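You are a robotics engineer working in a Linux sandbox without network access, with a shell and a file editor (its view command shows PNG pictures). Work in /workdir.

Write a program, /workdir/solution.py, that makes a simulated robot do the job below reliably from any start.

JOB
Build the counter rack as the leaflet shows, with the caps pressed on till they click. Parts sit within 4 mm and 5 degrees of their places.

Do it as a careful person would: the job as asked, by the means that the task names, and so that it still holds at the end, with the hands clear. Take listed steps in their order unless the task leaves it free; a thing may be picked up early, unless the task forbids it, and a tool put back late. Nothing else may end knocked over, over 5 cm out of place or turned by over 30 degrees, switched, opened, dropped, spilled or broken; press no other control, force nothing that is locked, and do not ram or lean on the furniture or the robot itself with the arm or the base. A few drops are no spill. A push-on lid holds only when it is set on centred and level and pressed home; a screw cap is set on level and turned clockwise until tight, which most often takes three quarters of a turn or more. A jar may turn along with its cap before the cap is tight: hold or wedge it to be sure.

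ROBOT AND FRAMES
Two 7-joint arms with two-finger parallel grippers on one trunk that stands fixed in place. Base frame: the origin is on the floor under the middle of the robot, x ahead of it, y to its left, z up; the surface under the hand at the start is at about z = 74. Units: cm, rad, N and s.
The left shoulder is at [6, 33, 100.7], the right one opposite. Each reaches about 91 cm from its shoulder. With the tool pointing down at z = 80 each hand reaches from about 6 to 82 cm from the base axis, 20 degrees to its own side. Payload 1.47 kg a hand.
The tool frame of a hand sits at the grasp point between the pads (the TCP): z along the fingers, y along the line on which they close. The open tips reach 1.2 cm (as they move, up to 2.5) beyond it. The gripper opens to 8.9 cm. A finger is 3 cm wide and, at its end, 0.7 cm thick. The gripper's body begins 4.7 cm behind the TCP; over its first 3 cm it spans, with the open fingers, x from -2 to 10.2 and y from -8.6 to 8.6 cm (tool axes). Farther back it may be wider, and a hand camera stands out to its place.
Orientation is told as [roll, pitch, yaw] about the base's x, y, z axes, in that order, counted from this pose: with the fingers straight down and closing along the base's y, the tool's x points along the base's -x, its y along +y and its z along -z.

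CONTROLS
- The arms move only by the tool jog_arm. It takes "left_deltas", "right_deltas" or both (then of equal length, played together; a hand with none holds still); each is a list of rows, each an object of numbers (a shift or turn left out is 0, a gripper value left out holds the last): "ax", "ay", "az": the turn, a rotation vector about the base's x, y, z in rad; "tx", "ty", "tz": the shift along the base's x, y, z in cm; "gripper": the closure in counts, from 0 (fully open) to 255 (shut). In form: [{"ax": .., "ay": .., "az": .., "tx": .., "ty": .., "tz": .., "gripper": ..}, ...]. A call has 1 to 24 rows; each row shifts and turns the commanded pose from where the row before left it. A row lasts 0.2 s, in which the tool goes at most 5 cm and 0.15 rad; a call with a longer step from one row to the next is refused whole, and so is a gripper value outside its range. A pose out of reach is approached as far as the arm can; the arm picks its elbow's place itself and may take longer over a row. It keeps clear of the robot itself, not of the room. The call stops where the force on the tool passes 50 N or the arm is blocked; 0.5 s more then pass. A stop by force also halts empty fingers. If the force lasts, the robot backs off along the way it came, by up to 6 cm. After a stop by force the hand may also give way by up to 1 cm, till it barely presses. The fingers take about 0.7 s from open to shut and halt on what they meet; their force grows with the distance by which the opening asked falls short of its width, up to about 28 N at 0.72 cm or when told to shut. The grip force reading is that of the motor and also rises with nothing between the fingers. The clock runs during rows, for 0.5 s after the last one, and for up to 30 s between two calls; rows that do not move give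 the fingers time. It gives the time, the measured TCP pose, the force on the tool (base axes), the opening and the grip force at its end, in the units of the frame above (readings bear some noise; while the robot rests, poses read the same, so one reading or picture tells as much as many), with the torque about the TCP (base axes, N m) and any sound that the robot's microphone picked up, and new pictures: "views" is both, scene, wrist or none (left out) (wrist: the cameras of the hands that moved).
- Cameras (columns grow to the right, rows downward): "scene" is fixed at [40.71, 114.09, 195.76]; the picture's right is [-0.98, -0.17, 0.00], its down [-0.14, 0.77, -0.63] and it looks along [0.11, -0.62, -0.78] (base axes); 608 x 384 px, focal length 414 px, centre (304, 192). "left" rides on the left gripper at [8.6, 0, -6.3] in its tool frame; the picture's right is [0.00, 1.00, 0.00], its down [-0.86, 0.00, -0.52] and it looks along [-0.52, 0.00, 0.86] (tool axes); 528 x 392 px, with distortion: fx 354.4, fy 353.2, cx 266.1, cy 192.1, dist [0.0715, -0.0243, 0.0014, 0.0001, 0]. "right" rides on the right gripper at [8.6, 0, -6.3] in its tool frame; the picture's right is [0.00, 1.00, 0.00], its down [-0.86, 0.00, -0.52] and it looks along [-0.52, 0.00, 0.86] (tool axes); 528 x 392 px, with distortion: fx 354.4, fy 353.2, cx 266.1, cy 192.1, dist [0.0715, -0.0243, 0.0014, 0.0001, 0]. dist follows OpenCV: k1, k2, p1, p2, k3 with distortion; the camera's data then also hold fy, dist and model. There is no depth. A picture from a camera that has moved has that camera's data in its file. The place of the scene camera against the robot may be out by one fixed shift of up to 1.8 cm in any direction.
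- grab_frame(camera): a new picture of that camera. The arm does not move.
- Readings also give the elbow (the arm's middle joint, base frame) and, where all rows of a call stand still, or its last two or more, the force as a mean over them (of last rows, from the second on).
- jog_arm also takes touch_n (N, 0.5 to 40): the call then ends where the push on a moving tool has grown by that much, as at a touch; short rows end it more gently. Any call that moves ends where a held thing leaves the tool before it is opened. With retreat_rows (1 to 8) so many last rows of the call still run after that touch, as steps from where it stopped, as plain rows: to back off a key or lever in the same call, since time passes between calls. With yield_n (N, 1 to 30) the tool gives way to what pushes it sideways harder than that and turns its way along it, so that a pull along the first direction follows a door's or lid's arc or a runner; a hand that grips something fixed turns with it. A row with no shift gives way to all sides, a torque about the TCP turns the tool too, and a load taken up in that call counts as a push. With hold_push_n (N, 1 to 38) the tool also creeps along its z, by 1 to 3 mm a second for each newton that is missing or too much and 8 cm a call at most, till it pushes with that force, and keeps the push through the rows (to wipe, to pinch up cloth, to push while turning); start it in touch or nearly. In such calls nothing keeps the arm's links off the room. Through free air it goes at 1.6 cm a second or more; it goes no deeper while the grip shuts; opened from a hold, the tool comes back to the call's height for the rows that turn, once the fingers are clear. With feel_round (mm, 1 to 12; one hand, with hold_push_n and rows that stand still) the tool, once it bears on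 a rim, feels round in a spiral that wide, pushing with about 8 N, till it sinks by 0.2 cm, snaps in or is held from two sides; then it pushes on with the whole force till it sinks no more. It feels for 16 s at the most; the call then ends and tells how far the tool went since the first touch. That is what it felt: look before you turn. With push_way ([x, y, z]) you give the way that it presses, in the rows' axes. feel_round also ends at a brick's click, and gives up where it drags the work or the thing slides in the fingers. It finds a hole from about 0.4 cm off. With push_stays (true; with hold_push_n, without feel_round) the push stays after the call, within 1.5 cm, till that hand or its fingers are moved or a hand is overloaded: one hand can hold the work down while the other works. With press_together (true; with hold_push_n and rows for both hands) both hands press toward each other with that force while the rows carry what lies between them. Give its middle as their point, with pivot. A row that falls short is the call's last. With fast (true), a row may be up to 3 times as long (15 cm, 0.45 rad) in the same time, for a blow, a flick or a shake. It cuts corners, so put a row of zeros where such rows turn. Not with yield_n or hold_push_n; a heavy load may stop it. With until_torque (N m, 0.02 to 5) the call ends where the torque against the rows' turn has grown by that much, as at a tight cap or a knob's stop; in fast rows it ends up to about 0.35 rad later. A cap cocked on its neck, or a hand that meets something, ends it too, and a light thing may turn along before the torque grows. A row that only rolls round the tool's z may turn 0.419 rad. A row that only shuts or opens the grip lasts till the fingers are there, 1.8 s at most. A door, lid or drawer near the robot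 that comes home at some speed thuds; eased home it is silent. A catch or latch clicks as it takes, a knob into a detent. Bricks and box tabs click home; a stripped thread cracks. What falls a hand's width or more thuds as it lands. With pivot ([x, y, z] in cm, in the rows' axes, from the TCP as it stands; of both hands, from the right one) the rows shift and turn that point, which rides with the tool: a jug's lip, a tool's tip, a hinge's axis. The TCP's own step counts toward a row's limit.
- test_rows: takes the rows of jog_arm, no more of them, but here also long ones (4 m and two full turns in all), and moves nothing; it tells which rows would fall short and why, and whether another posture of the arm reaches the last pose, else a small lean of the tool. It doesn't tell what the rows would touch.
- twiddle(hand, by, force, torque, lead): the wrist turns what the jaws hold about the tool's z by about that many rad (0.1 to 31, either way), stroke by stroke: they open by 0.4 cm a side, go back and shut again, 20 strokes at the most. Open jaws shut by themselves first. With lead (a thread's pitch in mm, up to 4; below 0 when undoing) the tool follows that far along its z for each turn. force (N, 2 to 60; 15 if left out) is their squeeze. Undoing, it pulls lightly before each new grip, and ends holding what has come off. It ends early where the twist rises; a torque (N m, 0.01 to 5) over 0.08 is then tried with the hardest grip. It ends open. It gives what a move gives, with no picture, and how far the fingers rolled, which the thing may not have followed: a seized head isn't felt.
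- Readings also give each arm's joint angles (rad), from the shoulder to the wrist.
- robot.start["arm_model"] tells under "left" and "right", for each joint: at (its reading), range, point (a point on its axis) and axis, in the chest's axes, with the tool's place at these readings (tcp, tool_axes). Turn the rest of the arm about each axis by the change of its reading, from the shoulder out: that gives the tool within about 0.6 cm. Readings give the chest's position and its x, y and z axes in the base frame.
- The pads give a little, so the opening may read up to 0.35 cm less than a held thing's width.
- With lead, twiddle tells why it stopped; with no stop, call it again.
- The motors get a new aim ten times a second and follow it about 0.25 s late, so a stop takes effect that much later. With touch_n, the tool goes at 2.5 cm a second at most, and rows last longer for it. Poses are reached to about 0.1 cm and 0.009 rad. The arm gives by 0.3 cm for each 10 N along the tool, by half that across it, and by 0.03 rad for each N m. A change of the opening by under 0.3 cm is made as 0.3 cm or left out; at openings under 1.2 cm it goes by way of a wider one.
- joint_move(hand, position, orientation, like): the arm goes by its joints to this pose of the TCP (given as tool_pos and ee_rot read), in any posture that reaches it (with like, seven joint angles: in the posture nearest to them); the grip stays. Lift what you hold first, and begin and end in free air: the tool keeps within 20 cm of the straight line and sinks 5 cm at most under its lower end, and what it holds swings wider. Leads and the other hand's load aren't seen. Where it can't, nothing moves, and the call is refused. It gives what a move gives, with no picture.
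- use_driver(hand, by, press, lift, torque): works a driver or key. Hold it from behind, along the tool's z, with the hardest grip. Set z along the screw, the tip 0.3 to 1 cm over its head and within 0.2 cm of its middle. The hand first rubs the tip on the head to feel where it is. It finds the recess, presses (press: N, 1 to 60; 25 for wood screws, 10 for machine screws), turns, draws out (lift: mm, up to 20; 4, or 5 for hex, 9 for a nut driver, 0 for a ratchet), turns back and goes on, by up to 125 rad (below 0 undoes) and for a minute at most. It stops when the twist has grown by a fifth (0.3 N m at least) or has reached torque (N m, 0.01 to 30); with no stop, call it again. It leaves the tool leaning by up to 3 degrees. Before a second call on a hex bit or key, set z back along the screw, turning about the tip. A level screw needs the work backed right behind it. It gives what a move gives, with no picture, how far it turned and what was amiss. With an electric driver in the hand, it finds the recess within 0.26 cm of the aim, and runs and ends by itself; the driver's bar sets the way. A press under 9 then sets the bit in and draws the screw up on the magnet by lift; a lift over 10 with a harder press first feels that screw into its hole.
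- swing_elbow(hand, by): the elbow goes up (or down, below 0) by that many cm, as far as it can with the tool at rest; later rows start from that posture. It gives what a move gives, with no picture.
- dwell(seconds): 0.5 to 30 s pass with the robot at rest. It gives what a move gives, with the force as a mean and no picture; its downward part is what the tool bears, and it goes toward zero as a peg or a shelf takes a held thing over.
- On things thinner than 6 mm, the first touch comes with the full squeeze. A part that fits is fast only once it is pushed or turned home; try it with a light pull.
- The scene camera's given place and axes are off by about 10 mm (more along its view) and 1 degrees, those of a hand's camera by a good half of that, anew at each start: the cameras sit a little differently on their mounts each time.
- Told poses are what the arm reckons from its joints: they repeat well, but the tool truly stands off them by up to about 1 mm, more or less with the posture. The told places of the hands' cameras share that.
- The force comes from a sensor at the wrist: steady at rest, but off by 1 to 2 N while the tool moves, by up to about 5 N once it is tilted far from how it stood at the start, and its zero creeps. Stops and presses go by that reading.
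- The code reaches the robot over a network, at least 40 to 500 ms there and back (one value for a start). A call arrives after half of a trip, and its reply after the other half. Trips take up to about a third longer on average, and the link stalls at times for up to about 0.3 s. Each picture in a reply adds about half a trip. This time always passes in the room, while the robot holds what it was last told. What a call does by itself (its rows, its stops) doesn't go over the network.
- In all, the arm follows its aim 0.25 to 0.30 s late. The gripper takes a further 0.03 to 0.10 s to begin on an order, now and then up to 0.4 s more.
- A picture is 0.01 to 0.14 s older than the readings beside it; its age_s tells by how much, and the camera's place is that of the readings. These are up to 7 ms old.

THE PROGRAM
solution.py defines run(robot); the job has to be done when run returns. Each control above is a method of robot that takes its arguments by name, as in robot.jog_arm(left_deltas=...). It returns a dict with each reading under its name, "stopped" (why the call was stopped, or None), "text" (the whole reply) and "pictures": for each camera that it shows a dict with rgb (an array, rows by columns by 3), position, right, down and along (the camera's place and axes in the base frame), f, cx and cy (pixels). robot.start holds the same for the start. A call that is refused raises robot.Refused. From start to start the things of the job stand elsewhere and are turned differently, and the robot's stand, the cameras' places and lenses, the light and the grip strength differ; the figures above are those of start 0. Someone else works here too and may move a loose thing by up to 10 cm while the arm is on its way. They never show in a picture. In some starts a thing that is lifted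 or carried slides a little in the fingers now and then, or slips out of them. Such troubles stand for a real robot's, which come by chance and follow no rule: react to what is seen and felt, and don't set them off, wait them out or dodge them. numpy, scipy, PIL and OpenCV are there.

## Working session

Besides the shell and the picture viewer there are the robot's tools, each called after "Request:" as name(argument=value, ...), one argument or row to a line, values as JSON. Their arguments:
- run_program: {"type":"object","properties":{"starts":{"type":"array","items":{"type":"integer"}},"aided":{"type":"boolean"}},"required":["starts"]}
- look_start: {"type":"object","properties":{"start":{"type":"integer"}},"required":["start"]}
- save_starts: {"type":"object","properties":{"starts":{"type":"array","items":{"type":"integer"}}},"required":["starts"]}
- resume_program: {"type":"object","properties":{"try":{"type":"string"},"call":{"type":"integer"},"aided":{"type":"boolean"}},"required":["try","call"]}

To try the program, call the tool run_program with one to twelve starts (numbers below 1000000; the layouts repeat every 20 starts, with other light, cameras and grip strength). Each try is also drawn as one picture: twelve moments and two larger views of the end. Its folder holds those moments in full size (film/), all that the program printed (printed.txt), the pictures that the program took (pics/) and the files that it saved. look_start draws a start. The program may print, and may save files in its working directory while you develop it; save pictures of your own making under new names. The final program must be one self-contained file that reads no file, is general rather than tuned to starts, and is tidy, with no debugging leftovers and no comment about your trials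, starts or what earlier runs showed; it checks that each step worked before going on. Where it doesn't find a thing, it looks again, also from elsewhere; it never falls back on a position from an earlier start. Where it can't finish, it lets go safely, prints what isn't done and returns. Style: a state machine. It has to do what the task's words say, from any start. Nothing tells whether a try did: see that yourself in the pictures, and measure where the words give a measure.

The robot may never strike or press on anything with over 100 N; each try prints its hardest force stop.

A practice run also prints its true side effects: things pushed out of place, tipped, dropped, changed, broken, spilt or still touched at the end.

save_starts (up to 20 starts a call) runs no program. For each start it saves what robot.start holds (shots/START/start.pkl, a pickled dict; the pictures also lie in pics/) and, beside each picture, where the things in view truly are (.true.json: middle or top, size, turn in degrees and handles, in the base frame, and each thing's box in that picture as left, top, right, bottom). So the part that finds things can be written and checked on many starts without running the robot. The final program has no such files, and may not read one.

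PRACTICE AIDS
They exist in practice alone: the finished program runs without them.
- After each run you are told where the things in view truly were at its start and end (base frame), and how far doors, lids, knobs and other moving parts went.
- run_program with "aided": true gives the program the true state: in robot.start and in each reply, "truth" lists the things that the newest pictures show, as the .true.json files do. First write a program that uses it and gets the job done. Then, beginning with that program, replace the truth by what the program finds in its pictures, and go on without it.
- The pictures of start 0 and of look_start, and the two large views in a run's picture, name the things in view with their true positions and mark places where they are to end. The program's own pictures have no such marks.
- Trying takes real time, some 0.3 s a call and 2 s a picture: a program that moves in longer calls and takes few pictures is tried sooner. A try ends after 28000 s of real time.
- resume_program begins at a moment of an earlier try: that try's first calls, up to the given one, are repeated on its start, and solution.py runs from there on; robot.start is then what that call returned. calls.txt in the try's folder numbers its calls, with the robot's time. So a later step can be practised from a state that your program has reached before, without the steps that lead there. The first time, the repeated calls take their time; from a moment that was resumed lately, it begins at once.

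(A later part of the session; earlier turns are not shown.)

```bash
cd /workdir && cat dev/src/00_head.py dev/src/10_geometry.py dev/src/20_kinematics.py dev/src/30_parts.py dev/src/35_hand.py
```

```text
"""Builds the counter rack: uprights, lower beams, lower deck, upper beams, upper deck, caps.

Lengths are in cm, angles in rad and poses are 4 x 4 matrices in the robot's base frame.
"""
import itertools
import math
from collections import namedtuple
from enum import Enum, auto
from functools import cache

import cv2
import numpy as np
from scipy.sparse.csgraph import dijkstra
from scipy.spatial.distance import cdist
from scipy.spatial.transform import Rotation
# --------------------------------------------------------------------------------------
# Geometry
# --------------------------------------------------------------------------------------

X, Y, Z = np.eye(3)
DEG = math.pi / 180
TOOL_DOWN = np.diag([-1.0, 1.0, -1.0])


def norm(v):
    return np.sqrt(dot(v, v))


def dot(a, b):
    return np.einsum("...i,...i->...", a, b)


def cross(a, b):
    return np.stack([a[..., 1] * b[..., 2] - a[..., 2] * b[..., 1],
                     a[..., 2] * b[..., 0] - a[..., 0] * b[..., 2],
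                     a[..., 0] * b[..., 1] - a[..., 1] * b[..., 0]], -1)


def unit(v):
    v = np.asarray(v, float)
    return v / np.maximum(norm(v), 1e-12)[..., None]


def wrap(angle):
    return (angle + math.pi) % (2 * math.pi) - math.pi


def turn(vector):
    """Rotation matrix of a rotation vector."""
    return Rotation.from_rotvec(vector).as_matrix()


def turn_vector(matrix):
    return Rotation.from_matrix(matrix).as_rotvec()


def pose(position=(0, 0, 0), rotation=np.eye(3)):
    position, rotation = np.asarray(position, float), np.asarray(rotation, float)
    out = np.zeros(np.broadcast_shapes(position.shape[:-1], rotation.shape[:-2]) + (4, 4))
    out[..., :3, :3], out[..., :3, 3], out[..., 3, 3] = rotation, position, 1
    return out


def inverse(frame):
    back = np.swapaxes(frame[..., :3, :3], -1, -2)
    return pose(-(back @ frame[..., :3, 3:])[..., 0], back)


def apply(frame, points):
    return np.asarray(points, float) @ frame[:3, :3].T + frame[:3, 3]


def shifted(frame, shift):
    out = frame.copy()
    out[..., :3, 3] += shift
    return out


def turned(frame, vector, centre):
    """The frame after a turn about a point, both given in the base frame."""
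    rotation = turn(vector)
    return pose(centre - rotation @ centre, rotation) @ frame


def difference(a, b):
    """Shift and rotation vector that take frame a to frame b."""
    return b[..., :3, 3] - a[..., :3, 3], turn_vector(b[..., :3, :3] @ np.swapaxes(a[..., :3, :3], -1, -2))


def between(a, b, share):
    shift, spin = difference(a, b)
    return pose(a[:3, 3] + share * shift, turn(share * spin) @ a[:3, :3])


def axes_from(approach, closing):
    """Tool rotation with z along the approach and y along the closing line."""
    approach, closing = np.broadcast_arrays(unit(approach), unit(closing))
    return np.stack([cross(closing, approach), closing, approach], -1)


def heading(angle):
    return np.stack([np.cos(angle), np.sin(angle), np.zeros_like(angle, float)], -1)


def yaw_of(vector):
    return np.arctan2(vector[..., 1], vector[..., 0])
# --------------------------------------------------------------------------------------
# Arm kinematics
# --------------------------------------------------------------------------------------

def signed_angle(a, b, axis):
    return np.arctan2(dot(cross(a, b), axis), dot(a, b))


class Kinematics:
    """Forward and closed-form inverse kinematics of one arm, from the robot's own arm model."""

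    def __init__(self, model, chest):
        self.zero = np.array(model["at"])
        self.low, self.high = np.array(model["range"]).T
        self.points = apply(chest, model["point"])
        self.axes = unit(np.array(model["axis"]) @ chest[:3, :3].T)
        tool_axes = Rotation.from_matrix(np.array(model["tool_axes"]).T).as_matrix()
        self.tool = chest @ pose(model["tcp"], tool_axes)
        self.skews = np.array([np.cross(np.eye(3), axis) for axis in self.axes])
        self.shoulder, elbow, wrist = self.points[[0, 3, 4]]
        self.upper, self.fore = norm(elbow - self.shoulder), norm(wrist - elbow)
        self.upper_lean = signed_angle(elbow - self.shoulder, self.axes[2], self.axes[3])
        self.fore_lean = signed_angle(wrist - elbow, self.axes[4], self.axes[3])
        self.bend = np.sign(signed_angle(elbow - self.shoulder, wrist - elbow, self.axes[3]))
        self.wrist_in_tool = apply(inverse(self.tool), wrist)
        self.axes_in_tool = self.axes[5:] @ self.tool[:3, :3]
        self.offset = self.zero - self.angles_between(self.axes, self.tool[:3, 1])

    @staticmethod
    def angles_between(axes, closing):
        """Each joint's angle, up to a constant, from the axes on either side of it."""
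        before = np.concatenate([np.broadcast_to(X, axes[..., :1, :].shape), axes[..., :-1, :]], -2)
        after = np.concatenate([axes[..., 1:, :], closing[..., None, :]], -2)
        return signed_angle(before, after, axes)

    def frames(self, joints):
        """Points on the seven axes, the axes and the tool pose for each row of joint angles."""
        change = np.atleast_2d(joints) - self.zero
        count = len(change)
        sines, versines = np.sin(change)[..., None, None], 1 - np.cos(change)[..., None, None]
        steps = np.eye(3) + sines * self.skews + versines * (self.skews @ self.skews)
        points, axes = np.empty((count, 7, 3)), np.empty((count, 7, 3))
        rotation, point = np.broadcast_to(np.eye(3), (count, 3, 3)), self.points[0]
        links = np.diff(np.vstack([self.points, self.tool[:3, 3]]), axis=0)
        for k in range(7):
            rotation = rotation @ steps[:, k]
            points[:, k], axes[:, k] = point, rotation @ self.axes[k]
            point = point + rotation @ links[k]
        return points, axes, pose(point, rotation @ self.tool[:3, :3])

    def forward(self, joints):
        return self.frames(joints)[2][0]

    def solve(self, tools, samples=60, margin=0.12):
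        """All postures for the tool poses, sampled over the last joint: (pose index, joints)."""
        tools = tools.reshape(-1, 4, 4)
        last = np.linspace(self.low[6] + margin, self.high[6] - margin, samples)
        back = turn(np.outer(self.zero[6] - last, self.axes_in_tool[1]))
        rotations = tools[:, :3, :3]
        spans = (np.einsum("nij,kj->nki", rotations, back @ self.wrist_in_tool)
                 + (tools[:, :3, 3] - self.shoulder)[:, None])
        lengths = norm(spans)
        index, sample = np.nonzero((lengths < self.upper + self.fore - 0.02) & (lengths > 15))
        length = lengths[index, sample]
        line = spans[index, sample] / length[:, None]
        axis6 = np.einsum("nij,nj->ni", rotations[index], (back @ self.axes_in_tool[0])[sample])
        spread = self.upper ** 2 - self.fore ** 2
        upper = self.upper_lean - self.bend * np.arccos((length ** 2 + spread) / (2 * length * self.upper))
        fore = self.fore_lean + self.bend * np.arccos((length ** 2 - spread) / (2 * length * self.fore))
        along = dot(axis6, line)
        share = -along / (np.tan(fore) * np.sqrt(np.maximum(1 - along ** 2, 1e-9)))
        keep = np.tile(np.nonzero(np.abs(share) < 1)[0], 4)
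        index, line, axis6, upper, fore, share = (v[keep] for v in (index, line, axis6, upper, fore, share))
        swivel, flip = np.repeat([[1, 1], [1, -1], [-1, 1], [-1, -1]], len(keep) // 4, 0).T
        across = unit(axis6 - along[keep, None] * line)
        side = share[:, None] * across + (swivel * np.sqrt(1 - share ** 2))[:, None] * cross(line, across)
        axes = np.empty((len(keep), 7, 3))
        axes[:, 0] = self.axes[0]
        axes[:, 2] = np.cos(upper)[:, None] * line + np.sin(upper)[:, None] * side
        axes[:, 1] = flip[:, None] * unit(cross(axes[:, 0], axes[:, 2]))
        axes[:, 3] = cross(line, side)
        axes[:, 4] = np.cos(fore)[:, None] * line + np.sin(fore)[:, None] * side
        axes[:, 5] = axis6
        axes[:, 6] = rotations[index] @ self.axes_in_tool[1]
        middle = (self.low + self.high) / 2
        joints = middle + wrap(self.angles_between(axes, rotations[index, :, 1]) + self.offset - middle)
        good = self.slack(joints) > margin - 1e-3
        return index[good], joints[good]

    def slack(self, joints):
        """Distance to the nearest joint limit."""
        return np.minimum(joints - self.low, self.high - joints).min(-1)

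    def jacobian(self, joints, reach=30.0):
        """Tool poses and Jacobians, with shifts counted in units of the given reach."""
        points, axes, tools = self.frames(joints)
        linear = cross(axes, tools[:, None, :3, 3] - points) / reach
        return tools, np.concatenate([linear, axes], -1).transpose(0, 2, 1)

    def follow(self, joints, tools, rounds=3, reach=30.0):
        """The nearest postures that reach the tool poses, and by how much each falls short."""
        joints = np.array(joints, float, ndmin=2)
        for k in range(rounds + 1):
            now, jacobian = self.jacobian(joints, reach)
            shift, spin = difference(now, tools)
            error = np.concatenate([shift / reach, spin], -1)
            if k == rounds:
                return joints, norm(error) * reach
            transposed = jacobian.transpose(0, 2, 1)
            step = (transposed @ np.linalg.solve(jacobian @ transposed + 2e-4 * np.eye(6), error[..., None]))[..., 0]
            joints = joints + step / np.maximum(1, np.abs(step).max(-1, keepdims=True) / 0.4)
# --------------------------------------------------------------------------------------
# The parts, as unions of boxes
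# --------------------------------------------------------------------------------------

TABLE = 74.0
GREEN, BLUE, DARK, LIGHT, WOOD = range(5)
CORNERS = np.array(list(itertools.product((-1.0, 1.0), repeat=3)))


def span(x, y, z):
    """A box from its extent along each axis: a (low, high) pair, or a width about zero."""
    return [(-v / 2, v / 2) if np.isscalar(v) else (min(v), max(v)) for v in (x, y, z)]


def walls(outer, inner, z, centre=(0.0, 0.0)):
    """Four boxes round a rectangular opening."""
    (ox, oy), (ix, iy) = np.broadcast_to(outer, 2) / 2, np.broadcast_to(inner, 2) / 2
    boxes = [span((s * ix, s * ox), 2 * oy, z) for s in (-1, 1)] + [span(2 * ix, (s * iy, s * oy), z) for s in (-1, 1)]
    return list(np.array(boxes) + np.array([*centre, 0.0])[:, None])


def box_corners(boxes):
    return boxes.mean(2)[:, None] + CORNERS * np.diff(boxes)[:, None, :, 0] / 2


def quarter_turns(*axes_and_counts):
    """Rotations by so many quarter turns about each axis."""
    return [turn(axis * count * math.pi / 2) for axis, counts in axes_and_counts for count in counts]


class Shape:
    """Boxes to look at, coarser boxes to keep clear of, and sample points on the edges.

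    Turns in symmetry leave the shape as it is; turns in alike leave it much the same to look at.
    """

    def __init__(self, name, colour, boxes, hull=None, bevel=0.0, slots=(), symmetry=(), alike=()):
        self.name, self.colour, self.bevel = name, colour, bevel
        self.boxes = np.array(boxes, float)
        self.hull = self.boxes if hull is None else np.array(hull, float)
        self.bounds = np.stack([self.boxes[:, :, 0].min(0), self.boxes[:, :, 1].max(0)], -1)
        self.middle = Z * self.bounds[2].mean()
        self.corners = box_corners(self.hull).reshape(-1, 3)
        self.symmetry, self.alike = ([pose(self.middle - rotation @ self.middle, rotation) for rotation in (np.eye(3), *turns)]
                                     for turns in (symmetry, alike))
        samples = [*self.edge_samples(), *self.slot_samples(slots)]
        self.points, self.normals, self.owner, self.spacing = (np.array(column) for column in zip(*samples))
        self.printed = self.owner < 0
        self.tangents = cross(self.normals[:, 0], self.normals[:, 1])

    def contains(self, points):
        inside = (points[:, None] > self.boxes[..., 0]) & (points[:, None] < self.boxes[..., 1])
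        return inside.all(2).any(1)

    def edge_samples(self):
        """Points on the outward edges of the union, with the normals of the two faces there.

        Two in three are meant for near views alone; these tell their spacing.
        """
        for (number, box), axis, sides in itertools.product(enumerate(self.boxes), range(3), np.ndindex(2, 2)):
            length = box[axis, 1] - box[axis, 0]
            if length < 0.45:
                continue
            count = 3 * int(np.clip(round(2.2 * math.sqrt(length) + 0.3 * length), 2, 18))
            line, faces = np.empty((count, 3)), np.zeros((2, 3))
            line[:, axis] = box[axis, 0] + length * (np.arange(count) + 0.5) / count
            for k, side in enumerate(sides):
                other = (axis + 1 + k) % 3
                line[:, other], faces[k, other] = box[other, side], 2 * side - 1
            probes = [faces[0] + faces[1], faces[0] - faces[1], faces[1] - faces[0]]
            for k in np.nonzero(~np.any([self.contains(line + 0.02 * probe) for probe in probes], 0))[0]:
                yield line[k], faces, number, np.inf if k % 3 == 1 else length / count

    def resting(self, frame, height):
        """The frame, raised or lowered until the shape's lowest corner is at the height."""
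        return shifted(frame, Z * (height - apply(frame, self.corners)[:, 2].min()))

    @staticmethod
    def slot_samples(slots):
        """Points round the dark slots, with the face's normal and the way out of the slot."""
        for centre, way in itertools.product(slots, (X, -X, Z, -Z)):
            yield centre + way * (0.2, 0, 0.5), np.array([Y * np.sign(centre[1]), way]), -1, np.inf


HALF_TURNS = quarter_turns((Z, [2]))

PLATE, SOCKET_TOP = 1.2, 3.8
SOCKETS = [(x, y) for x in (-13.5, 13.5) for y in (-6.5, 6.5)]
PLINTH = Shape(
    "plinth", DARK,
    [span(32, 18, (0, PLATE))]
    + [b for s in SOCKETS for b in walls(2.9, 2.1, (PLATE, 3.55), s) + walls(2.9, 2.5, (3.55, SOCKET_TOP), s)],
    hull=[span(32, 18, (0, PLATE))] + [span((x - 1.45, x + 1.45), (y - 1.45, y + 1.45), (PLATE, SOCKET_TOP))
                                       for x, y in SOCKETS],
    bevel=0.04, symmetry=HALF_TURNS)

POST, POST_HEIGHT = 2.0, 21.5
POCKET_FLOORS, POCKET_DEPTH = (5.1, 15.6), 2.8
UPRIGHT = Shape(
    "upright", LIGHT,
    [span(POST, POST, (0, POST_HEIGHT - 0.15)), span(1.7, 1.7, (POST_HEIGHT - 0.15, POST_HEIGHT))]
    + [span((1, 2.4), 0.86, (z - 0.5, z)) for z in POCKET_FLOORS]
    + [span((1, 2.4), (s * 0.43, s * 0.84), (z - 0.5, z + 2.55)) for z in POCKET_FLOORS for s in (-1, 1)]
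    + [span((1, 2.2), (s * 0.68, s * 0.84), (z + 2.55, z + POCKET_DEPTH)) for z in POCKET_FLOORS for s in (-1, 1)],
    hull=[span(POST, POST, (0, POST_HEIGHT))] + [span((1, 2.4), 1.7, (z - 0.5, z + POCKET_DEPTH)) for z in POCKET_FLOORS],
    slots=[np.array([x, y, 4.6 + 2.7 * k]) for x in (-0.37, 0.37) for y in (-1, 1) for k in range(6)],
    alike=quarter_turns((Z, [1, 2, 3]), (X, [2]), (Y, [2]), (unit(X + Y), [2]), (unit(X - Y), [2])))

TONGUE_DROP, BEAM_TOP = 0.9, 1.1
BEAM = Shape(
    "beam", BLUE,
    [span(21.95, 1.4, 2 * BEAM_TOP)] + [span((s * 10.975, s * 12.4), 0.8, (-TONGUE_DROP, BEAM_TOP)) for s in (-1, 1)],
    bevel=0.04, symmetry=HALF_TURNS, alike=quarter_turns((X, [1, 2, 3])))

RIB, DECK_TOP = 0.7, 2.8
DECK_TRAY = [span(21.6, 14.4, (RIB, RIB + 0.3))] + walls((21.6, 14.4), (21.0, 13.8), (RIB + 0.3, DECK_TOP))
DECK = Shape(
    "deck", LIGHT, DECK_TRAY + [span(20, (s * 5.25, s * 5.65), (0, RIB)) for s in (-1, 1)],
    hull=DECK_TRAY + [span(20, 11.3, (0, RIB))], bevel=0.12, symmetry=HALF_TURNS, alike=quarter_turns((X, [2])))

CAP_WIDTH, CAP_HEIGHT, CAP_DEPTH = 2.7, 1.8, 1.4
CAP = Shape(
    "cap", DARK,
    [span(CAP_WIDTH, CAP_WIDTH, (CAP_DEPTH, CAP_HEIGHT))] + walls(CAP_WIDTH, 2.1, (0, CAP_DEPTH)),
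    hull=[span(CAP_WIDTH, CAP_WIDTH, (0, CAP_HEIGHT))], bevel=0.08,
    symmetry=quarter_turns((Z, [1, 2, 3])), alike=quarter_turns((X, [1, 2, 3]), (Y, [1, 3])))

HOLDER_CUPS = (-9.6, -3.2, 3.2, 9.6)
HOLDER = Shape(
    "holder", WOOD,
    [span(25, 7, (0, 0.7))] + [b for x in HOLDER_CUPS for b in walls(3.8, 2.3, (0.7, 3), (x, 0))],
    hull=[span(25, 7, (0, 0.7))] + [span((x - 1.9, x + 1.9), 3.8, (0.7, 3)) for x in HOLDER_CUPS], symmetry=HALF_TURNS)

LEAFLET_LEAN = turn(-54 * DEG * Y)
LEAFLET = Shape(
    "leaflet", LIGHT, [span(12, 42, 0.3)],
    hull=[span((-6, 27), 42.4, 0.3), span((1, 9), 42.4, (-8, 0)), span((9, 27), 42.4, (-12, 0))])

BAR = Shape("bar", LIGHT, [span(POST, POST, (0, POST_HEIGHT))])


class Part:
    """A thing in the room, where it is believed to be."""

    def __init__(self, shape, frame):
        self.shape, self.frame = shape, frame
        self.done = False

    @property
    def level(self):
        """Whether it rests squarely on the table."""
        return np.abs(self.frame[2, :3]).max() > 0.99999 and abs(apply(self.frame, self.shape.corners)[:, 2].min() - TABLE) < 0.01

    @property
    def centre(self):
        return apply(self.frame, self.shape.middle)

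    @property
    def blocker(self):
        return self.frame, self.shape.hull
# --------------------------------------------------------------------------------------
# The hand, as boxes in the tool frame
# --------------------------------------------------------------------------------------

FULL_OPENING = 8.89
CAMERA = pose((8.6, 0, -6.3), np.stack([Y, cross(unit((-0.5175, 0, 0.8557)), Y), unit((-0.5175, 0, 0.8557))], 1))
PALM = np.array([span((-2.4, 2.8), 10.5, (-8.0, -4.6)), span((-3.8, 3.8), 10.5, (-18.0, -8.0)),
                 span((-5.9, -3.3), 3.6, (-13.2, -8.3)), span((7.3, 11.2), 2.8, (-10.9, -6.2)),
                 span((3.6, 7.6), 1.2, (-13.5, -9.3))])


def tip_reach(opening):
    """How far the finger tips stand beyond the grasp point."""
    return math.sqrt(5.5 ** 2 - (opening / 2 - 0.9) ** 2) - 3.0


def finger_boxes(opening, widest=None):
    """Tips, fingers and knuckles, over the whole travel between two openings."""
    widest = opening if widest is None else widest
    inner, outer = opening / 2, widest / 2
    far, near = tip_reach(opening), tip_reach(widest)
    elbow = 0.65 * widest / FULL_OPENING
    pieces = [(2.0, 0.72, (near - 0.8, far)), (2.9, 0.72, (near - 1.5, far - 0.7)),
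              (3.2, 1.45, (near - 4.2, far - 1.4)), (2.9, 2.7, (near - 5.6, far - 3.9)),
              (2.0, 5.2 - 1.3 * elbow, (near - 7.6 - 4.6 * elbow, far - 5.3))]
    return np.array([span(width, (s * inner, s * (outer + thick)), z) for width, thick, z in pieces for s in (-1, 1)])
```

```bash
cd /workdir && cat dev/src/40_camera.py dev/src/45_fit.py dev/src/50_collision.py
```

```text
# --------------------------------------------------------------------------------------
# Pictures
# --------------------------------------------------------------------------------------

def ramp(value, low, high):
    return np.clip((value - low) / (high - low), 0, 1)


def sample(image, pixels):
    """Bilinear look-up at pixel places given as rows by columns by 2."""
    return cv2.remap(image, np.asarray(pixels, np.float32), None, cv2.INTER_LINEAR, borderMode=cv2.BORDER_REPLICATE)


class Camera:
    """What has been learnt about one hand camera: its mounting error and how it shows the table."""

    def __init__(self):
        self.error = pose()
        self.table_tone = np.array([0.14, 0.0, 4.9])

    def classify(self, rgb):
        """For each pixel, how much it looks green, blue, dark, light and wooden."""
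        logs = np.log(cv2.GaussianBlur(rgb.astype(np.float32), (0, 0), 0.7) + 8)
        red, green, blue = cv2.split(logs)
        tone = cv2.merge([green - (red + blue) / 2, (blue - red) / 2, (red + green + blue) / 3])
        coarse = cv2.blur(tone, (5, 5))[::4, ::4].reshape(-1, 3)
        table = coarse[(coarse[:, 0] > 0.085) & (np.abs(coarse[:, 1]) < 0.16) & (coarse[:, 2] > 3.9)]
        if len(table) > 0.04 * len(coarse):
            self.table_tone = np.array([*np.median(table[:, :2], 0), np.percentile(table[:, 2], 55)])
        greenness, blueness, brightness = cv2.split(tone - self.table_tone.astype(np.float32))
        blue, wood = ramp(blueness, 0.12, 0.24), ramp(-blueness, 0.12, 0.22)
        green = (1 - blue - wood) * ramp(greenness / self.table_tone[0], -0.6, -0.3) * ramp(brightness, -1.0, -0.75)
        plain = 1 - blue - wood - green
        dark, light = plain * ramp(-brightness, 0.17, 0.37), plain * ramp(brightness, -0.52, -0.32)
        return [layer.astype(np.float32) for layer in (green, blue, dark, light, wood)]


def pierces(start, ends, boxes):
    """Whether the lines from one start to the ends pass through any of the boxes."""
    rays = ends - start
    rays = np.where(np.abs(rays) < 1e-9, 1e-9, rays)[:, None]
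    a, b = (boxes[:, :, 0] - start) / rays, (boxes[:, :, 1] - start) / rays
    enter, leave = np.minimum(a, b).max(2), np.maximum(a, b).min(2)
    return ((enter < leave) & (enter < 1) & (leave > 0)).any(1)


class Lens:
    """The geometry of a picture: where it was taken and how points project into it."""

    def __init__(self, told, focal, centre, distortion, size, camera, blockers=()):
        self.told, self.focal, self.centre, self.distortion, self.size = told, focal, centre, distortion, size
        self.camera, self.blockers, self.error = camera, list(blockers), pose()

    @property
    def frame(self):
        return self.told @ self.camera.error @ self.error

    def project(self, points):
        """Pixel places of points; points behind or far beside the camera land outside the picture."""
        local = apply(inverse(self.frame), points)
        depth = np.maximum(local[..., 2], 0.5)
        x, y = np.clip(local[..., 0] / depth, -3, 3), np.clip(local[..., 1] / depth, -3, 3)
        k1, k2, p1, p2, k3 = self.distortion
        r2 = np.minimum(x * x + y * y, 1.2)
        gain = 1 + r2 * (k1 + r2 * (k2 + r2 * k3))
        pixels = np.stack([x * gain + 2 * p1 * x * y + p2 * (r2 + 2 * x * x),
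                           y * gain + 2 * p2 * x * y + p1 * (r2 + 2 * y * y)], -1) * self.focal + self.centre
        return np.where(local[..., 2:] > 0.5, pixels, -5000.0)

    def holds(self, pixels, margin=2):
        return ((pixels > margin) & (pixels < self.size - 1 - margin)).all(-1)

    def unblocked(self, points, blockers=()):
        """Whether each point is in plain sight; a blocker is a frame with boxes in it."""
        eye = self.frame[:3, 3]
        free = np.ones(len(points), bool)
        if not len(points):
            return free
        middle = points.mean(0)
        ray, spread = middle - eye, norm(points - middle).max()
        for frame, boxes in [*self.blockers, *blockers]:
            low, high = boxes[:, :, 0].min(0), boxes[:, :, 1].max(0)
            offset = apply(frame, (low + high) / 2) - eye
            if norm(offset - np.clip(offset @ ray / (ray @ ray), 0, 1) * ray) < spread + norm(high - low) / 2:
                back = inverse(frame)
                free[free] = ~pierces(apply(back, eye), apply(back, points[free]), boxes)
        return free


class View(Lens):
    """A picture with its colour classes."""

    def __init__(self, picture, camera, blockers=()):
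        axes = np.stack([picture["right"], picture["down"], picture["along"]], 1)
        self.rgb = np.ascontiguousarray(np.asarray(picture["rgb"])[..., :3], np.float32)
        super().__init__(pose(picture["position"], Rotation.from_matrix(axes).as_matrix()),
                         np.array([picture["f"], picture.get("fy", picture["f"])]),
                         np.array([picture["cx"], picture["cy"]]) - 0.5,
                         np.array(picture.get("dist", np.zeros(5)), float),
                         np.array(self.rgb.shape[1::-1]), camera, blockers)
        self.classes = camera.classify(self.rgb)

    def cover(self, blockers):
        """Which pixels the boxes cover."""
        mask = np.zeros(self.rgb.shape[:2], np.uint8)
        for frame, boxes in blockers:
            for pixels in self.project(apply(frame, box_corners(boxes))):
                if pixels.min() > -4000:
                    cv2.fillConvexPoly(mask, cv2.convexHull(pixels.astype(np.int32)), 1)
        return mask
# --------------------------------------------------------------------------------------
# Fitting a part's edges to pictures
# --------------------------------------------------------------------------------------

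Trace = namedtuple("Trace", "index points slopes offsets weights outline")
Fit = namedtuple("Fit", "frame support count spread")

COLOUR_AXES = np.array([[0.33, 0.34, 0.33], [-1.0, 2.0, -1.0], [-0.6, 0.0, 0.6]], np.float32).T
PROFILE_STEP, SAMPLE_PIXELS = 0.5, 5.0
CANDIDATES = 4


def visible_edges(lens, shape, frame, blockers):
    """The edge samples that a camera sees: their numbers, places, outward ways and outline flags."""
    points = apply(frame, shape.points)
    rays = lens.frame[:3, 3] - points
    index = np.nonzero(shape.spacing * lens.focal[0] > SAMPLE_PIXELS * norm(rays))[0]
    points, normals, rays, printed = points[index], shape.normals[index] @ frame[:3, :3].T, unit(rays[index]), shape.printed[index]
    facing = dot(normals, rays[:, None])
    facing[printed] = facing[printed, :1] - 0.15
    seen = (facing.max(1) > 0.1) & lens.holds(lens.project(points), 4)
    index, points, normals, rays, facing = (column[seen] for column in (index, points, normals, rays, facing))
    corner = normals.sum(1)
    free = lens.unblocked(points + 0.03 * corner, [(frame, shape.boxes), *blockers])
    outline = facing.min(1) < 0.0
    outward = unit(cross(cross(normals[:, 0], normals[:, 1]), rays))
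    outward *= np.where(dot(outward, np.where(shape.printed[index, None], normals[:, 1], corner)) < 0, -1, 1)[:, None]
    bulge = np.where(outline[:, None], outward, corner / math.sqrt(2))
    points = points + shape.bevel * (bulge - corner)
    return index[free], points[free], outward[free], outline[free]


def trace(view, shape, frame, blockers, reach):
    """Looks across each visible edge of the model for edges in the picture, up to reach pixels off."""
    index, points, outward, outline = visible_edges(view, shape, frame, blockers)
    if not len(index):
        return None
    pixels = view.project(points)
    gradients = (view.project(points[:, None] + 0.01 * np.eye(3)) - pixels[:, None]) / 0.01
    along = unit(np.einsum("ni,nij->nj", shape.tangents[index] @ frame[:3, :3].T, gradients))
    across = along[:, ::-1] * (1, -1)
    slopes = np.einsum("nij,nj->ni", gradients, across)
    sign = np.where(dot(slopes, outward) < 0, -1, 1)[:, None]
    across, slopes = across * sign, slopes * sign

    steps = np.arange(-reach - 2, reach + 2.01, PROFILE_STEP)
    line = pixels[:, None] + steps[:, None] * across[:, None]
    profile = sum(sample(view.rgb, line + shift * along[:, None]) for shift in (-1.6, -0.5, 0.5, 1.6)) / 4 @ COLOUR_AXES
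    profile[..., 1:] = cv2.blur(np.ascontiguousarray(profile[..., 1:]), (3, 1)) * 0.6
    change = norm(profile[:, 4:] + profile[:, 3:-1] - profile[:, 1:-3] - profile[:, :-4])
    level = profile[:, 2:-2, 0] + 25
    before, peak, after = change[:, :-2], change[:, 1:-1], change[:, 2:]
    contrast = np.where((peak > before) & (peak >= after) & view.holds(line[:, 3:-3], 1), peak / level[:, 1:-1], 0)
    best = np.argsort(-contrast, 1)[:, :CANDIDATES]
    before, peak, after, contrast = (np.take_along_axis(v, best, 1) for v in (before, peak, after, contrast))
    offsets = steps[3:-3][best] + PROFILE_STEP * np.clip((after - before) / (4 * peak - 2 * (before + after) + 1e-6), -1, 1)

    own = view.classes[shape.colour]
    inner, outer = (sample(own, pixels[:, None] + (offsets + side)[..., None] * across[:, None]) for side in (-1.6, 1.8))
    likeness = np.where(outline[:, None], (0.15 + 0.85 * inner) * (1 - 0.35 * outer), 0.08 + 0.62 * inner * outer)
    brightening = np.take_along_axis(profile[:, 5:-1, 0] - profile[:, 1:-5, 0], best, 1) > 0
    likeness = np.where(shape.printed[index, None], brightening * ramp(contrast, 0.1, 0.3), likeness)
    weights = contrast ** 2 / (contrast ** 2 + 0.11 ** 2) * likeness
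    return Trace(index, points, slopes, offsets, weights, outline)


def motion_slopes(found, centre):
    """Pixels of edge shift for each unit of shift of the part and of turn about the centre."""
    return np.hstack([found.slopes, cross(found.points - centre, found.slopes)])


def associate(offsets, weights, predicted, blur):
    """Soft choice among the picture's edges: for each sample its weight, aim and degree of match."""
    match = weights * np.exp(-0.5 * ((offsets - predicted[..., None]) / blur) ** 2)
    total = match.sum(-1)
    return total / (total + 0.12), (match * offsets).sum(-1) / (total + 1e-12), match.max(-1)


def moved(frame, step, centre):
    return shifted(turned(frame, step[3:], centre), step[:3])


def on_table(shift, spin):
    """The ways in which a thing that rests on a level surface can be off."""
    return np.diag([shift, shift, 0, 0, 0, spin])[:, [0, 1, 5]]


def any_way(shift, spin):
    return np.diag([shift] * 3 + [spin] * 3)


def fit_pose(views, shape, frame, freedom, blockers=(), reaches=(8, 3), centre=None, starts=24):
    """Moves the model onto the pictures' edges.

    The columns of freedom are the ways in which the pose may be off, each as long as is to be
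    expected. The result tells how well the edges match and what uncertainty is left.
    """
    centre = apply(frame, shape.middle) if centre is None else centre
    random = np.random.default_rng(0)
    size = freedom.shape[1]
    state, result = np.zeros(size), Fit(frame, 0.0, 0, freedom)
    for number, reach in enumerate(reaches):
        now = moved(frame, freedom @ state, centre)
        found = [t for t in (trace(view, shape, now, blockers, reach) for view in views) if t]
        if sum(len(t.index) for t in found) < 8:
            return Fit(now, 0.0, 0, freedom)
        slopes = np.vstack([motion_slopes(t, centre + (freedom @ state)[:3]) for t in found]) @ freedom
        offsets, weights = np.vstack([t.offsets for t in found]), np.vstack([t.weights for t in found])
        telling = np.concatenate([np.where(t.outline | shape.printed[t.index], 1.0, 0.2) for t in found])
        products = (slopes[:, :, None] * slopes[:, None]).reshape(len(slopes), -1)
        steps = random.normal(size=(starts if number == 0 else max(1, starts // 4), size))
        steps *= np.minimum(1, 0.5 * reach / (np.abs(steps @ slopes.T).mean(1, keepdims=True) + 1e-9))
        steps[0] = 0
        for blur in np.geomspace(max(0.3 * reach, 0.9), 0.7, 9 if reach > 3 else 5):
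            share, aim, _ = associate(offsets, weights, steps @ slopes.T, blur)
            share /= (1.5 * blur) ** 2
            information = (share @ products).reshape(-1, size, size) + np.eye(size)
            steps = np.linalg.solve(information, ((share * aim) @ slopes - state)[..., None])[..., 0]
        match = associate(offsets, weights, steps @ slopes.T, 0.8)[2]
        best = np.argmax(match.sum(1) - 0.4 * dot(steps + state, steps + state))
        state = state + steps[best]
        result = Fit(moved(frame, freedom @ state, centre), match[best] @ telling / telling.sum(), telling.sum(),
                     freedom @ np.linalg.cholesky(np.linalg.inv(information[best])))
    return result


Unknown = namedtuple("Unknown", "part freedom centre")


def adjust(views, unknowns, scenery, reaches, wobbles=None, mounting=0.0):
    """Refines the poses of several parts together with the pictures' own small errors.

    With mounting above zero, the cameras' mountings are refined too.
    """
    cameras = list({id(view.camera): view.camera for view in views}.values())
    wobbles = [0.05] * len(views) if wobbles is None else wobbles
    freedoms = ([any_way(mounting, 0.024 * mounting)] * len(cameras) + [any_way(w, 0.024 * w) for w in wobbles]
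                + [unknown.freedom for unknown in unknowns])
    ends = np.cumsum([freedom.shape[1] for freedom in freedoms])
    columns = np.split(np.arange(ends[-1]), ends[:-1])
    first_view, first_part = len(cameras), len(cameras) + len(views)
    parts = [unknown.part for unknown in unknowns]
    everything = parts + [part for part in scenery if part not in parts]
    state = np.zeros(ends[-1])
    for reach in reaches:
        blocks = []
        for (v, view), (p, (part, _, centre)) in itertools.product(enumerate(views), enumerate(unknowns)):
            found = trace(view, part.shape, part.frame, [other.blocker for other in everything if other is not part], reach)
            if found:
                eye = -motion_slopes(found, view.frame[:3, 3]) @ np.kron(np.eye(2), view.frame[:3, :3])
                owners = cameras.index(view.camera), first_view + v, first_part + p
                slopes = [motion @ freedoms[k] for motion, k in zip((eye, eye, motion_slopes(found, centre)), owners)]
                blocks.append((np.concatenate([columns[k] for k in owners]), np.hstack(slopes), found))
        step = np.zeros_like(state)
        for blur in np.geomspace(max(0.4 * reach, 0.9), 0.7, 7):
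            information, pull = np.eye(len(state)), -state
            for used, slopes, found in blocks:
                share, aim, _ = associate(found.offsets, found.weights, slopes @ step[used], blur)
                weighted = slopes.T * share / (1.5 * blur) ** 2
                information[np.ix_(used, used)] += weighted @ slopes
                pull[used] += weighted @ aim
            step = np.linalg.solve(information, pull)
        state = state + step
        changes = [freedom @ step[used] for freedom, used in zip(freedoms, columns)]
        for owner, change in zip([*cameras, *views], changes):
            owner.error = owner.error @ pose(change[:3], turn(change[3:]))
        for (part, _, centre), change in zip(unknowns, changes[first_part:]):
            part.frame = moved(part.frame, change, centre)


def calibrate(views, parts, scenery, reaches):
    """Refines the cameras' mountings on parts that rest on the table."""
    adjust(views, [Unknown(part, on_table(1.0, 0.1), part.centre) for part in parts], scenery, reaches, mounting=0.5)
# --------------------------------------------------------------------------------------
# Distances between the robot and the things round it
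# --------------------------------------------------------------------------------------

FAR = 4.0
Solid = namedtuple("Solid", "centres axes halves")


def solid(frame, boxes):
    """Boxes given in a frame, as centres, axes and half sizes in the parent frame."""
    return Solid(apply(frame, boxes.mean(2)), np.broadcast_to(frame[:3, :3], (len(boxes), 3, 3)),
                 np.diff(boxes)[..., 0] / 2)


def merged(solids):
    return Solid(*(np.concatenate(column) for column in zip(solid(pose(), np.zeros((0, 3, 2))), *solids)))


def grown(boxes, margin):
    return boxes + (-margin, margin)


def point_gaps(points, things):
    """Distance from each point to each box."""
    local = points @ things.axes.transpose(1, 0, 2).reshape(3, -1) - np.einsum("mi,mij->mj", things.centres, things.axes).ravel()
    return norm(np.maximum(np.abs(local) - things.halves.ravel(), 0).reshape(len(points), len(things.halves), 3))


def near(things, points, reach):
    """The boxes that may come within reach of the points."""
    extent = np.einsum("mij,mj->mi", np.abs(things.axes), things.halves) + reach
    keep = ((things.centres + extent > points.min(0)) & (things.centres - extent < points.max(0))).all(1)
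    return Solid(*(column[keep] for column in things))


def box_gaps(a, b):
    """Separation of boxes, pair by pair, along the best of their fifteen axes."""
    relative = a.axes.transpose(0, 2, 1) @ b.axes
    size = np.abs(relative)
    offset = np.einsum("nij,ni->nj", a.axes, b.centres - a.centres)
    gap = np.maximum((np.abs(offset) - a.halves - np.einsum("nij,nj->ni", size, b.halves)).max(1),
                     (np.abs(np.einsum("nij,ni->nj", relative, offset)) - b.halves
                      - np.einsum("nij,ni->nj", size, a.halves)).max(1))
    one, two = [1, 2, 0], [2, 0, 1]
    apart = (np.abs(offset[:, two, None] * relative[:, one] - offset[:, one, None] * relative[:, two])
             - a.halves[:, one, None] * size[:, two] - a.halves[:, two, None] * size[:, one]
             - b.halves[:, None, one] * size[:, :, two] - b.halves[:, None, two] * size[:, :, one])
    length = np.sqrt(np.maximum(1 - size ** 2, 1e-9))
    return np.maximum(gap, np.where(length > 0.02, apart / length, -FAR).max((1, 2)))


def table_gaps(frames, body):
    """For each frame, how high over the table it carries the body's lowest corner."""
    depth = dot(np.abs(np.einsum("nj,bjk->nbk", frames[:, 2, :3], body.axes)), body.halves)
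    return (frames[:, 2, :3] @ body.centres.T - depth).min(1) + frames[:, 2, 3] - TABLE


def body_gaps(frames, body, things):
    """For each frame, the least distance from the body's boxes, carried by it, to the things."""
    if len(frames) > 200 or not len(frames):
        return np.concatenate([np.zeros(0), *(body_gaps(frames[k:k + 200], body, things) for k in range(0, len(frames), 200))])
    centres = np.einsum("nij,bj->nbi", frames[:, :3, :3], body.centres) + frames[:, None, :3, 3]
    gaps, radii = np.full(len(frames), FAR), norm(body.halves)
    things = near(things, centres.reshape(-1, 3), radii.max() + FAR)
    if len(things.centres):
        rough = point_gaps(centres.reshape(-1, 3), things).reshape(len(frames), len(radii), -1)
        limit = np.minimum(gaps, (rough - body.halves.min(1)[:, None]).min((1, 2)))
        n, b, m = np.nonzero(rough - radii[:, None] < np.maximum(limit, 0)[:, None, None])
        own = Solid(centres[n, b], frames[n, :3, :3] @ body.axes[b], body.halves[b])
        np.minimum.at(gaps, n, box_gaps(own, Solid(*(column[m] for column in things))))
    return gaps


def hand_boxes(opening, widest=None):
    return np.vstack([grown(PALM, 0.25), finger_boxes(opening, widest)])


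def hand_solid(opening, widest=None):
    return solid(pose(), hand_boxes(opening, widest))


LINK_RADII = np.array([10.0, 7.5, 7.0, 7.0, 7.0, 7.0, 7.0, 6.3, 5.5, 5.0, 4.6, 4.8, 5.0, 5.2, 4.4, 4.4, 4.6, 5.2])
MOVING_BALLS, FORE_BALLS, BODY_BALLS = slice(2, None), slice(9, None), slice(0, 12)


def link_balls(points, axes, tools):
    """Centres of balls that enclose the arm from the shoulder to the gripper's flange."""
    shoulder, elbow, wrist, hinge = points[:, 0], points[:, 3], points[:, 4], axes[:, 5]
    upper = axes[:, 2] * dot(axes[:, 2], elbow - shoulder)[:, None]
    fore = axes[:, 4] * dot(axes[:, 4], wrist - elbow)[:, None]
    tcp, approach = tools[:, :3, 3], tools[:, :3, 2]
    return np.stack([shoulder, shoulder + 0.3 * upper, shoulder + 0.55 * upper, shoulder + 0.8 * upper,
                     elbow + 4 * axes[:, 3], elbow - 4 * axes[:, 3], (elbow + wrist) / 2 - 0.41 * fore,
                     wrist - 0.72 * fore, wrist - 0.56 * fore, wrist - 0.41 * fore - 2 * hinge,
                     wrist - 0.28 * fore - 5 * hinge, wrist - 0.14 * fore - 7 * hinge, wrist - 7 * hinge, wrist,
                     tcp - 18 * approach, tcp - 22 * approach, tcp - 26.5 * approach,
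                     (wrist + tcp - 23.5 * approach) / 2], 1)


class Space:
    """The room as one arm meets it: the table, the things, the trunk and the other arm."""

    ARM_MARGIN = 0.7

    def __init__(self, kinematics, things, balls, radii):
        self.kinematics, self.things, self.balls, self.radii = kinematics, things, balls, radii

    def hand_gaps(self, tools, body):
        return np.minimum(body_gaps(tools, body, self.things), table_gaps(tools, body))

    def arm_gaps(self, joints, body):
        """Least distance of the arm from everything, and of the hand and its load from the robot."""
        gaps = [self.batch_gaps(joints[k:k + 200], body) for k in range(0, len(joints), 200)]
        return np.concatenate([np.zeros(0), *gaps])

    def batch_gaps(self, joints, body):
        points, axes, tools = self.kinematics.frames(joints)
        centres = link_balls(points, axes, tools)
        moving, radii = centres[:, MOVING_BALLS], LINK_RADII[MOVING_BALLS] + self.ARM_MARGIN
        gaps = np.minimum(FAR, (moving[..., 2] - radii).min(1) - TABLE)
        things = near(self.things, moving.reshape(-1, 3), radii.max() + FAR)
        if len(things.centres):
            apart = point_gaps(moving.reshape(-1, 3), things).min(1).reshape(len(tools), -1)
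            gaps = np.minimum(gaps, (apart - radii).min(1))
        apart = cdist(moving.reshape(-1, 3), self.balls) - self.radii
        gaps = np.minimum(gaps, (apart.min(1).reshape(len(tools), -1) - radii).min(1))
        folded = norm(centres[:, FORE_BALLS, None] - centres[:, None, :2]) - LINK_RADII[:2]
        gaps = np.minimum(gaps, (folded.min(2) - LINK_RADII[FORE_BALLS]).min(1))
        others = np.concatenate([np.broadcast_to(self.balls, (len(tools),) + self.balls.shape), centres[:, BODY_BALLS]], 1)
        local = (others - tools[:, None, :3, 3]) @ tools[:, :3, :3]
        reach = np.r_[self.radii, LINK_RADII[BODY_BALLS]]
        posture, ball = np.nonzero(norm(local) - reach < (norm(body.centres) + norm(body.halves)).max() + FAR)
        np.minimum.at(gaps, posture, point_gaps(local[posture, ball], body).min(1) - reach[ball])
        return gaps

    def gaps(self, joints, body):
        return np.minimum(self.arm_gaps(joints, body), self.hand_gaps(self.kinematics.frames(joints)[2], body))
```

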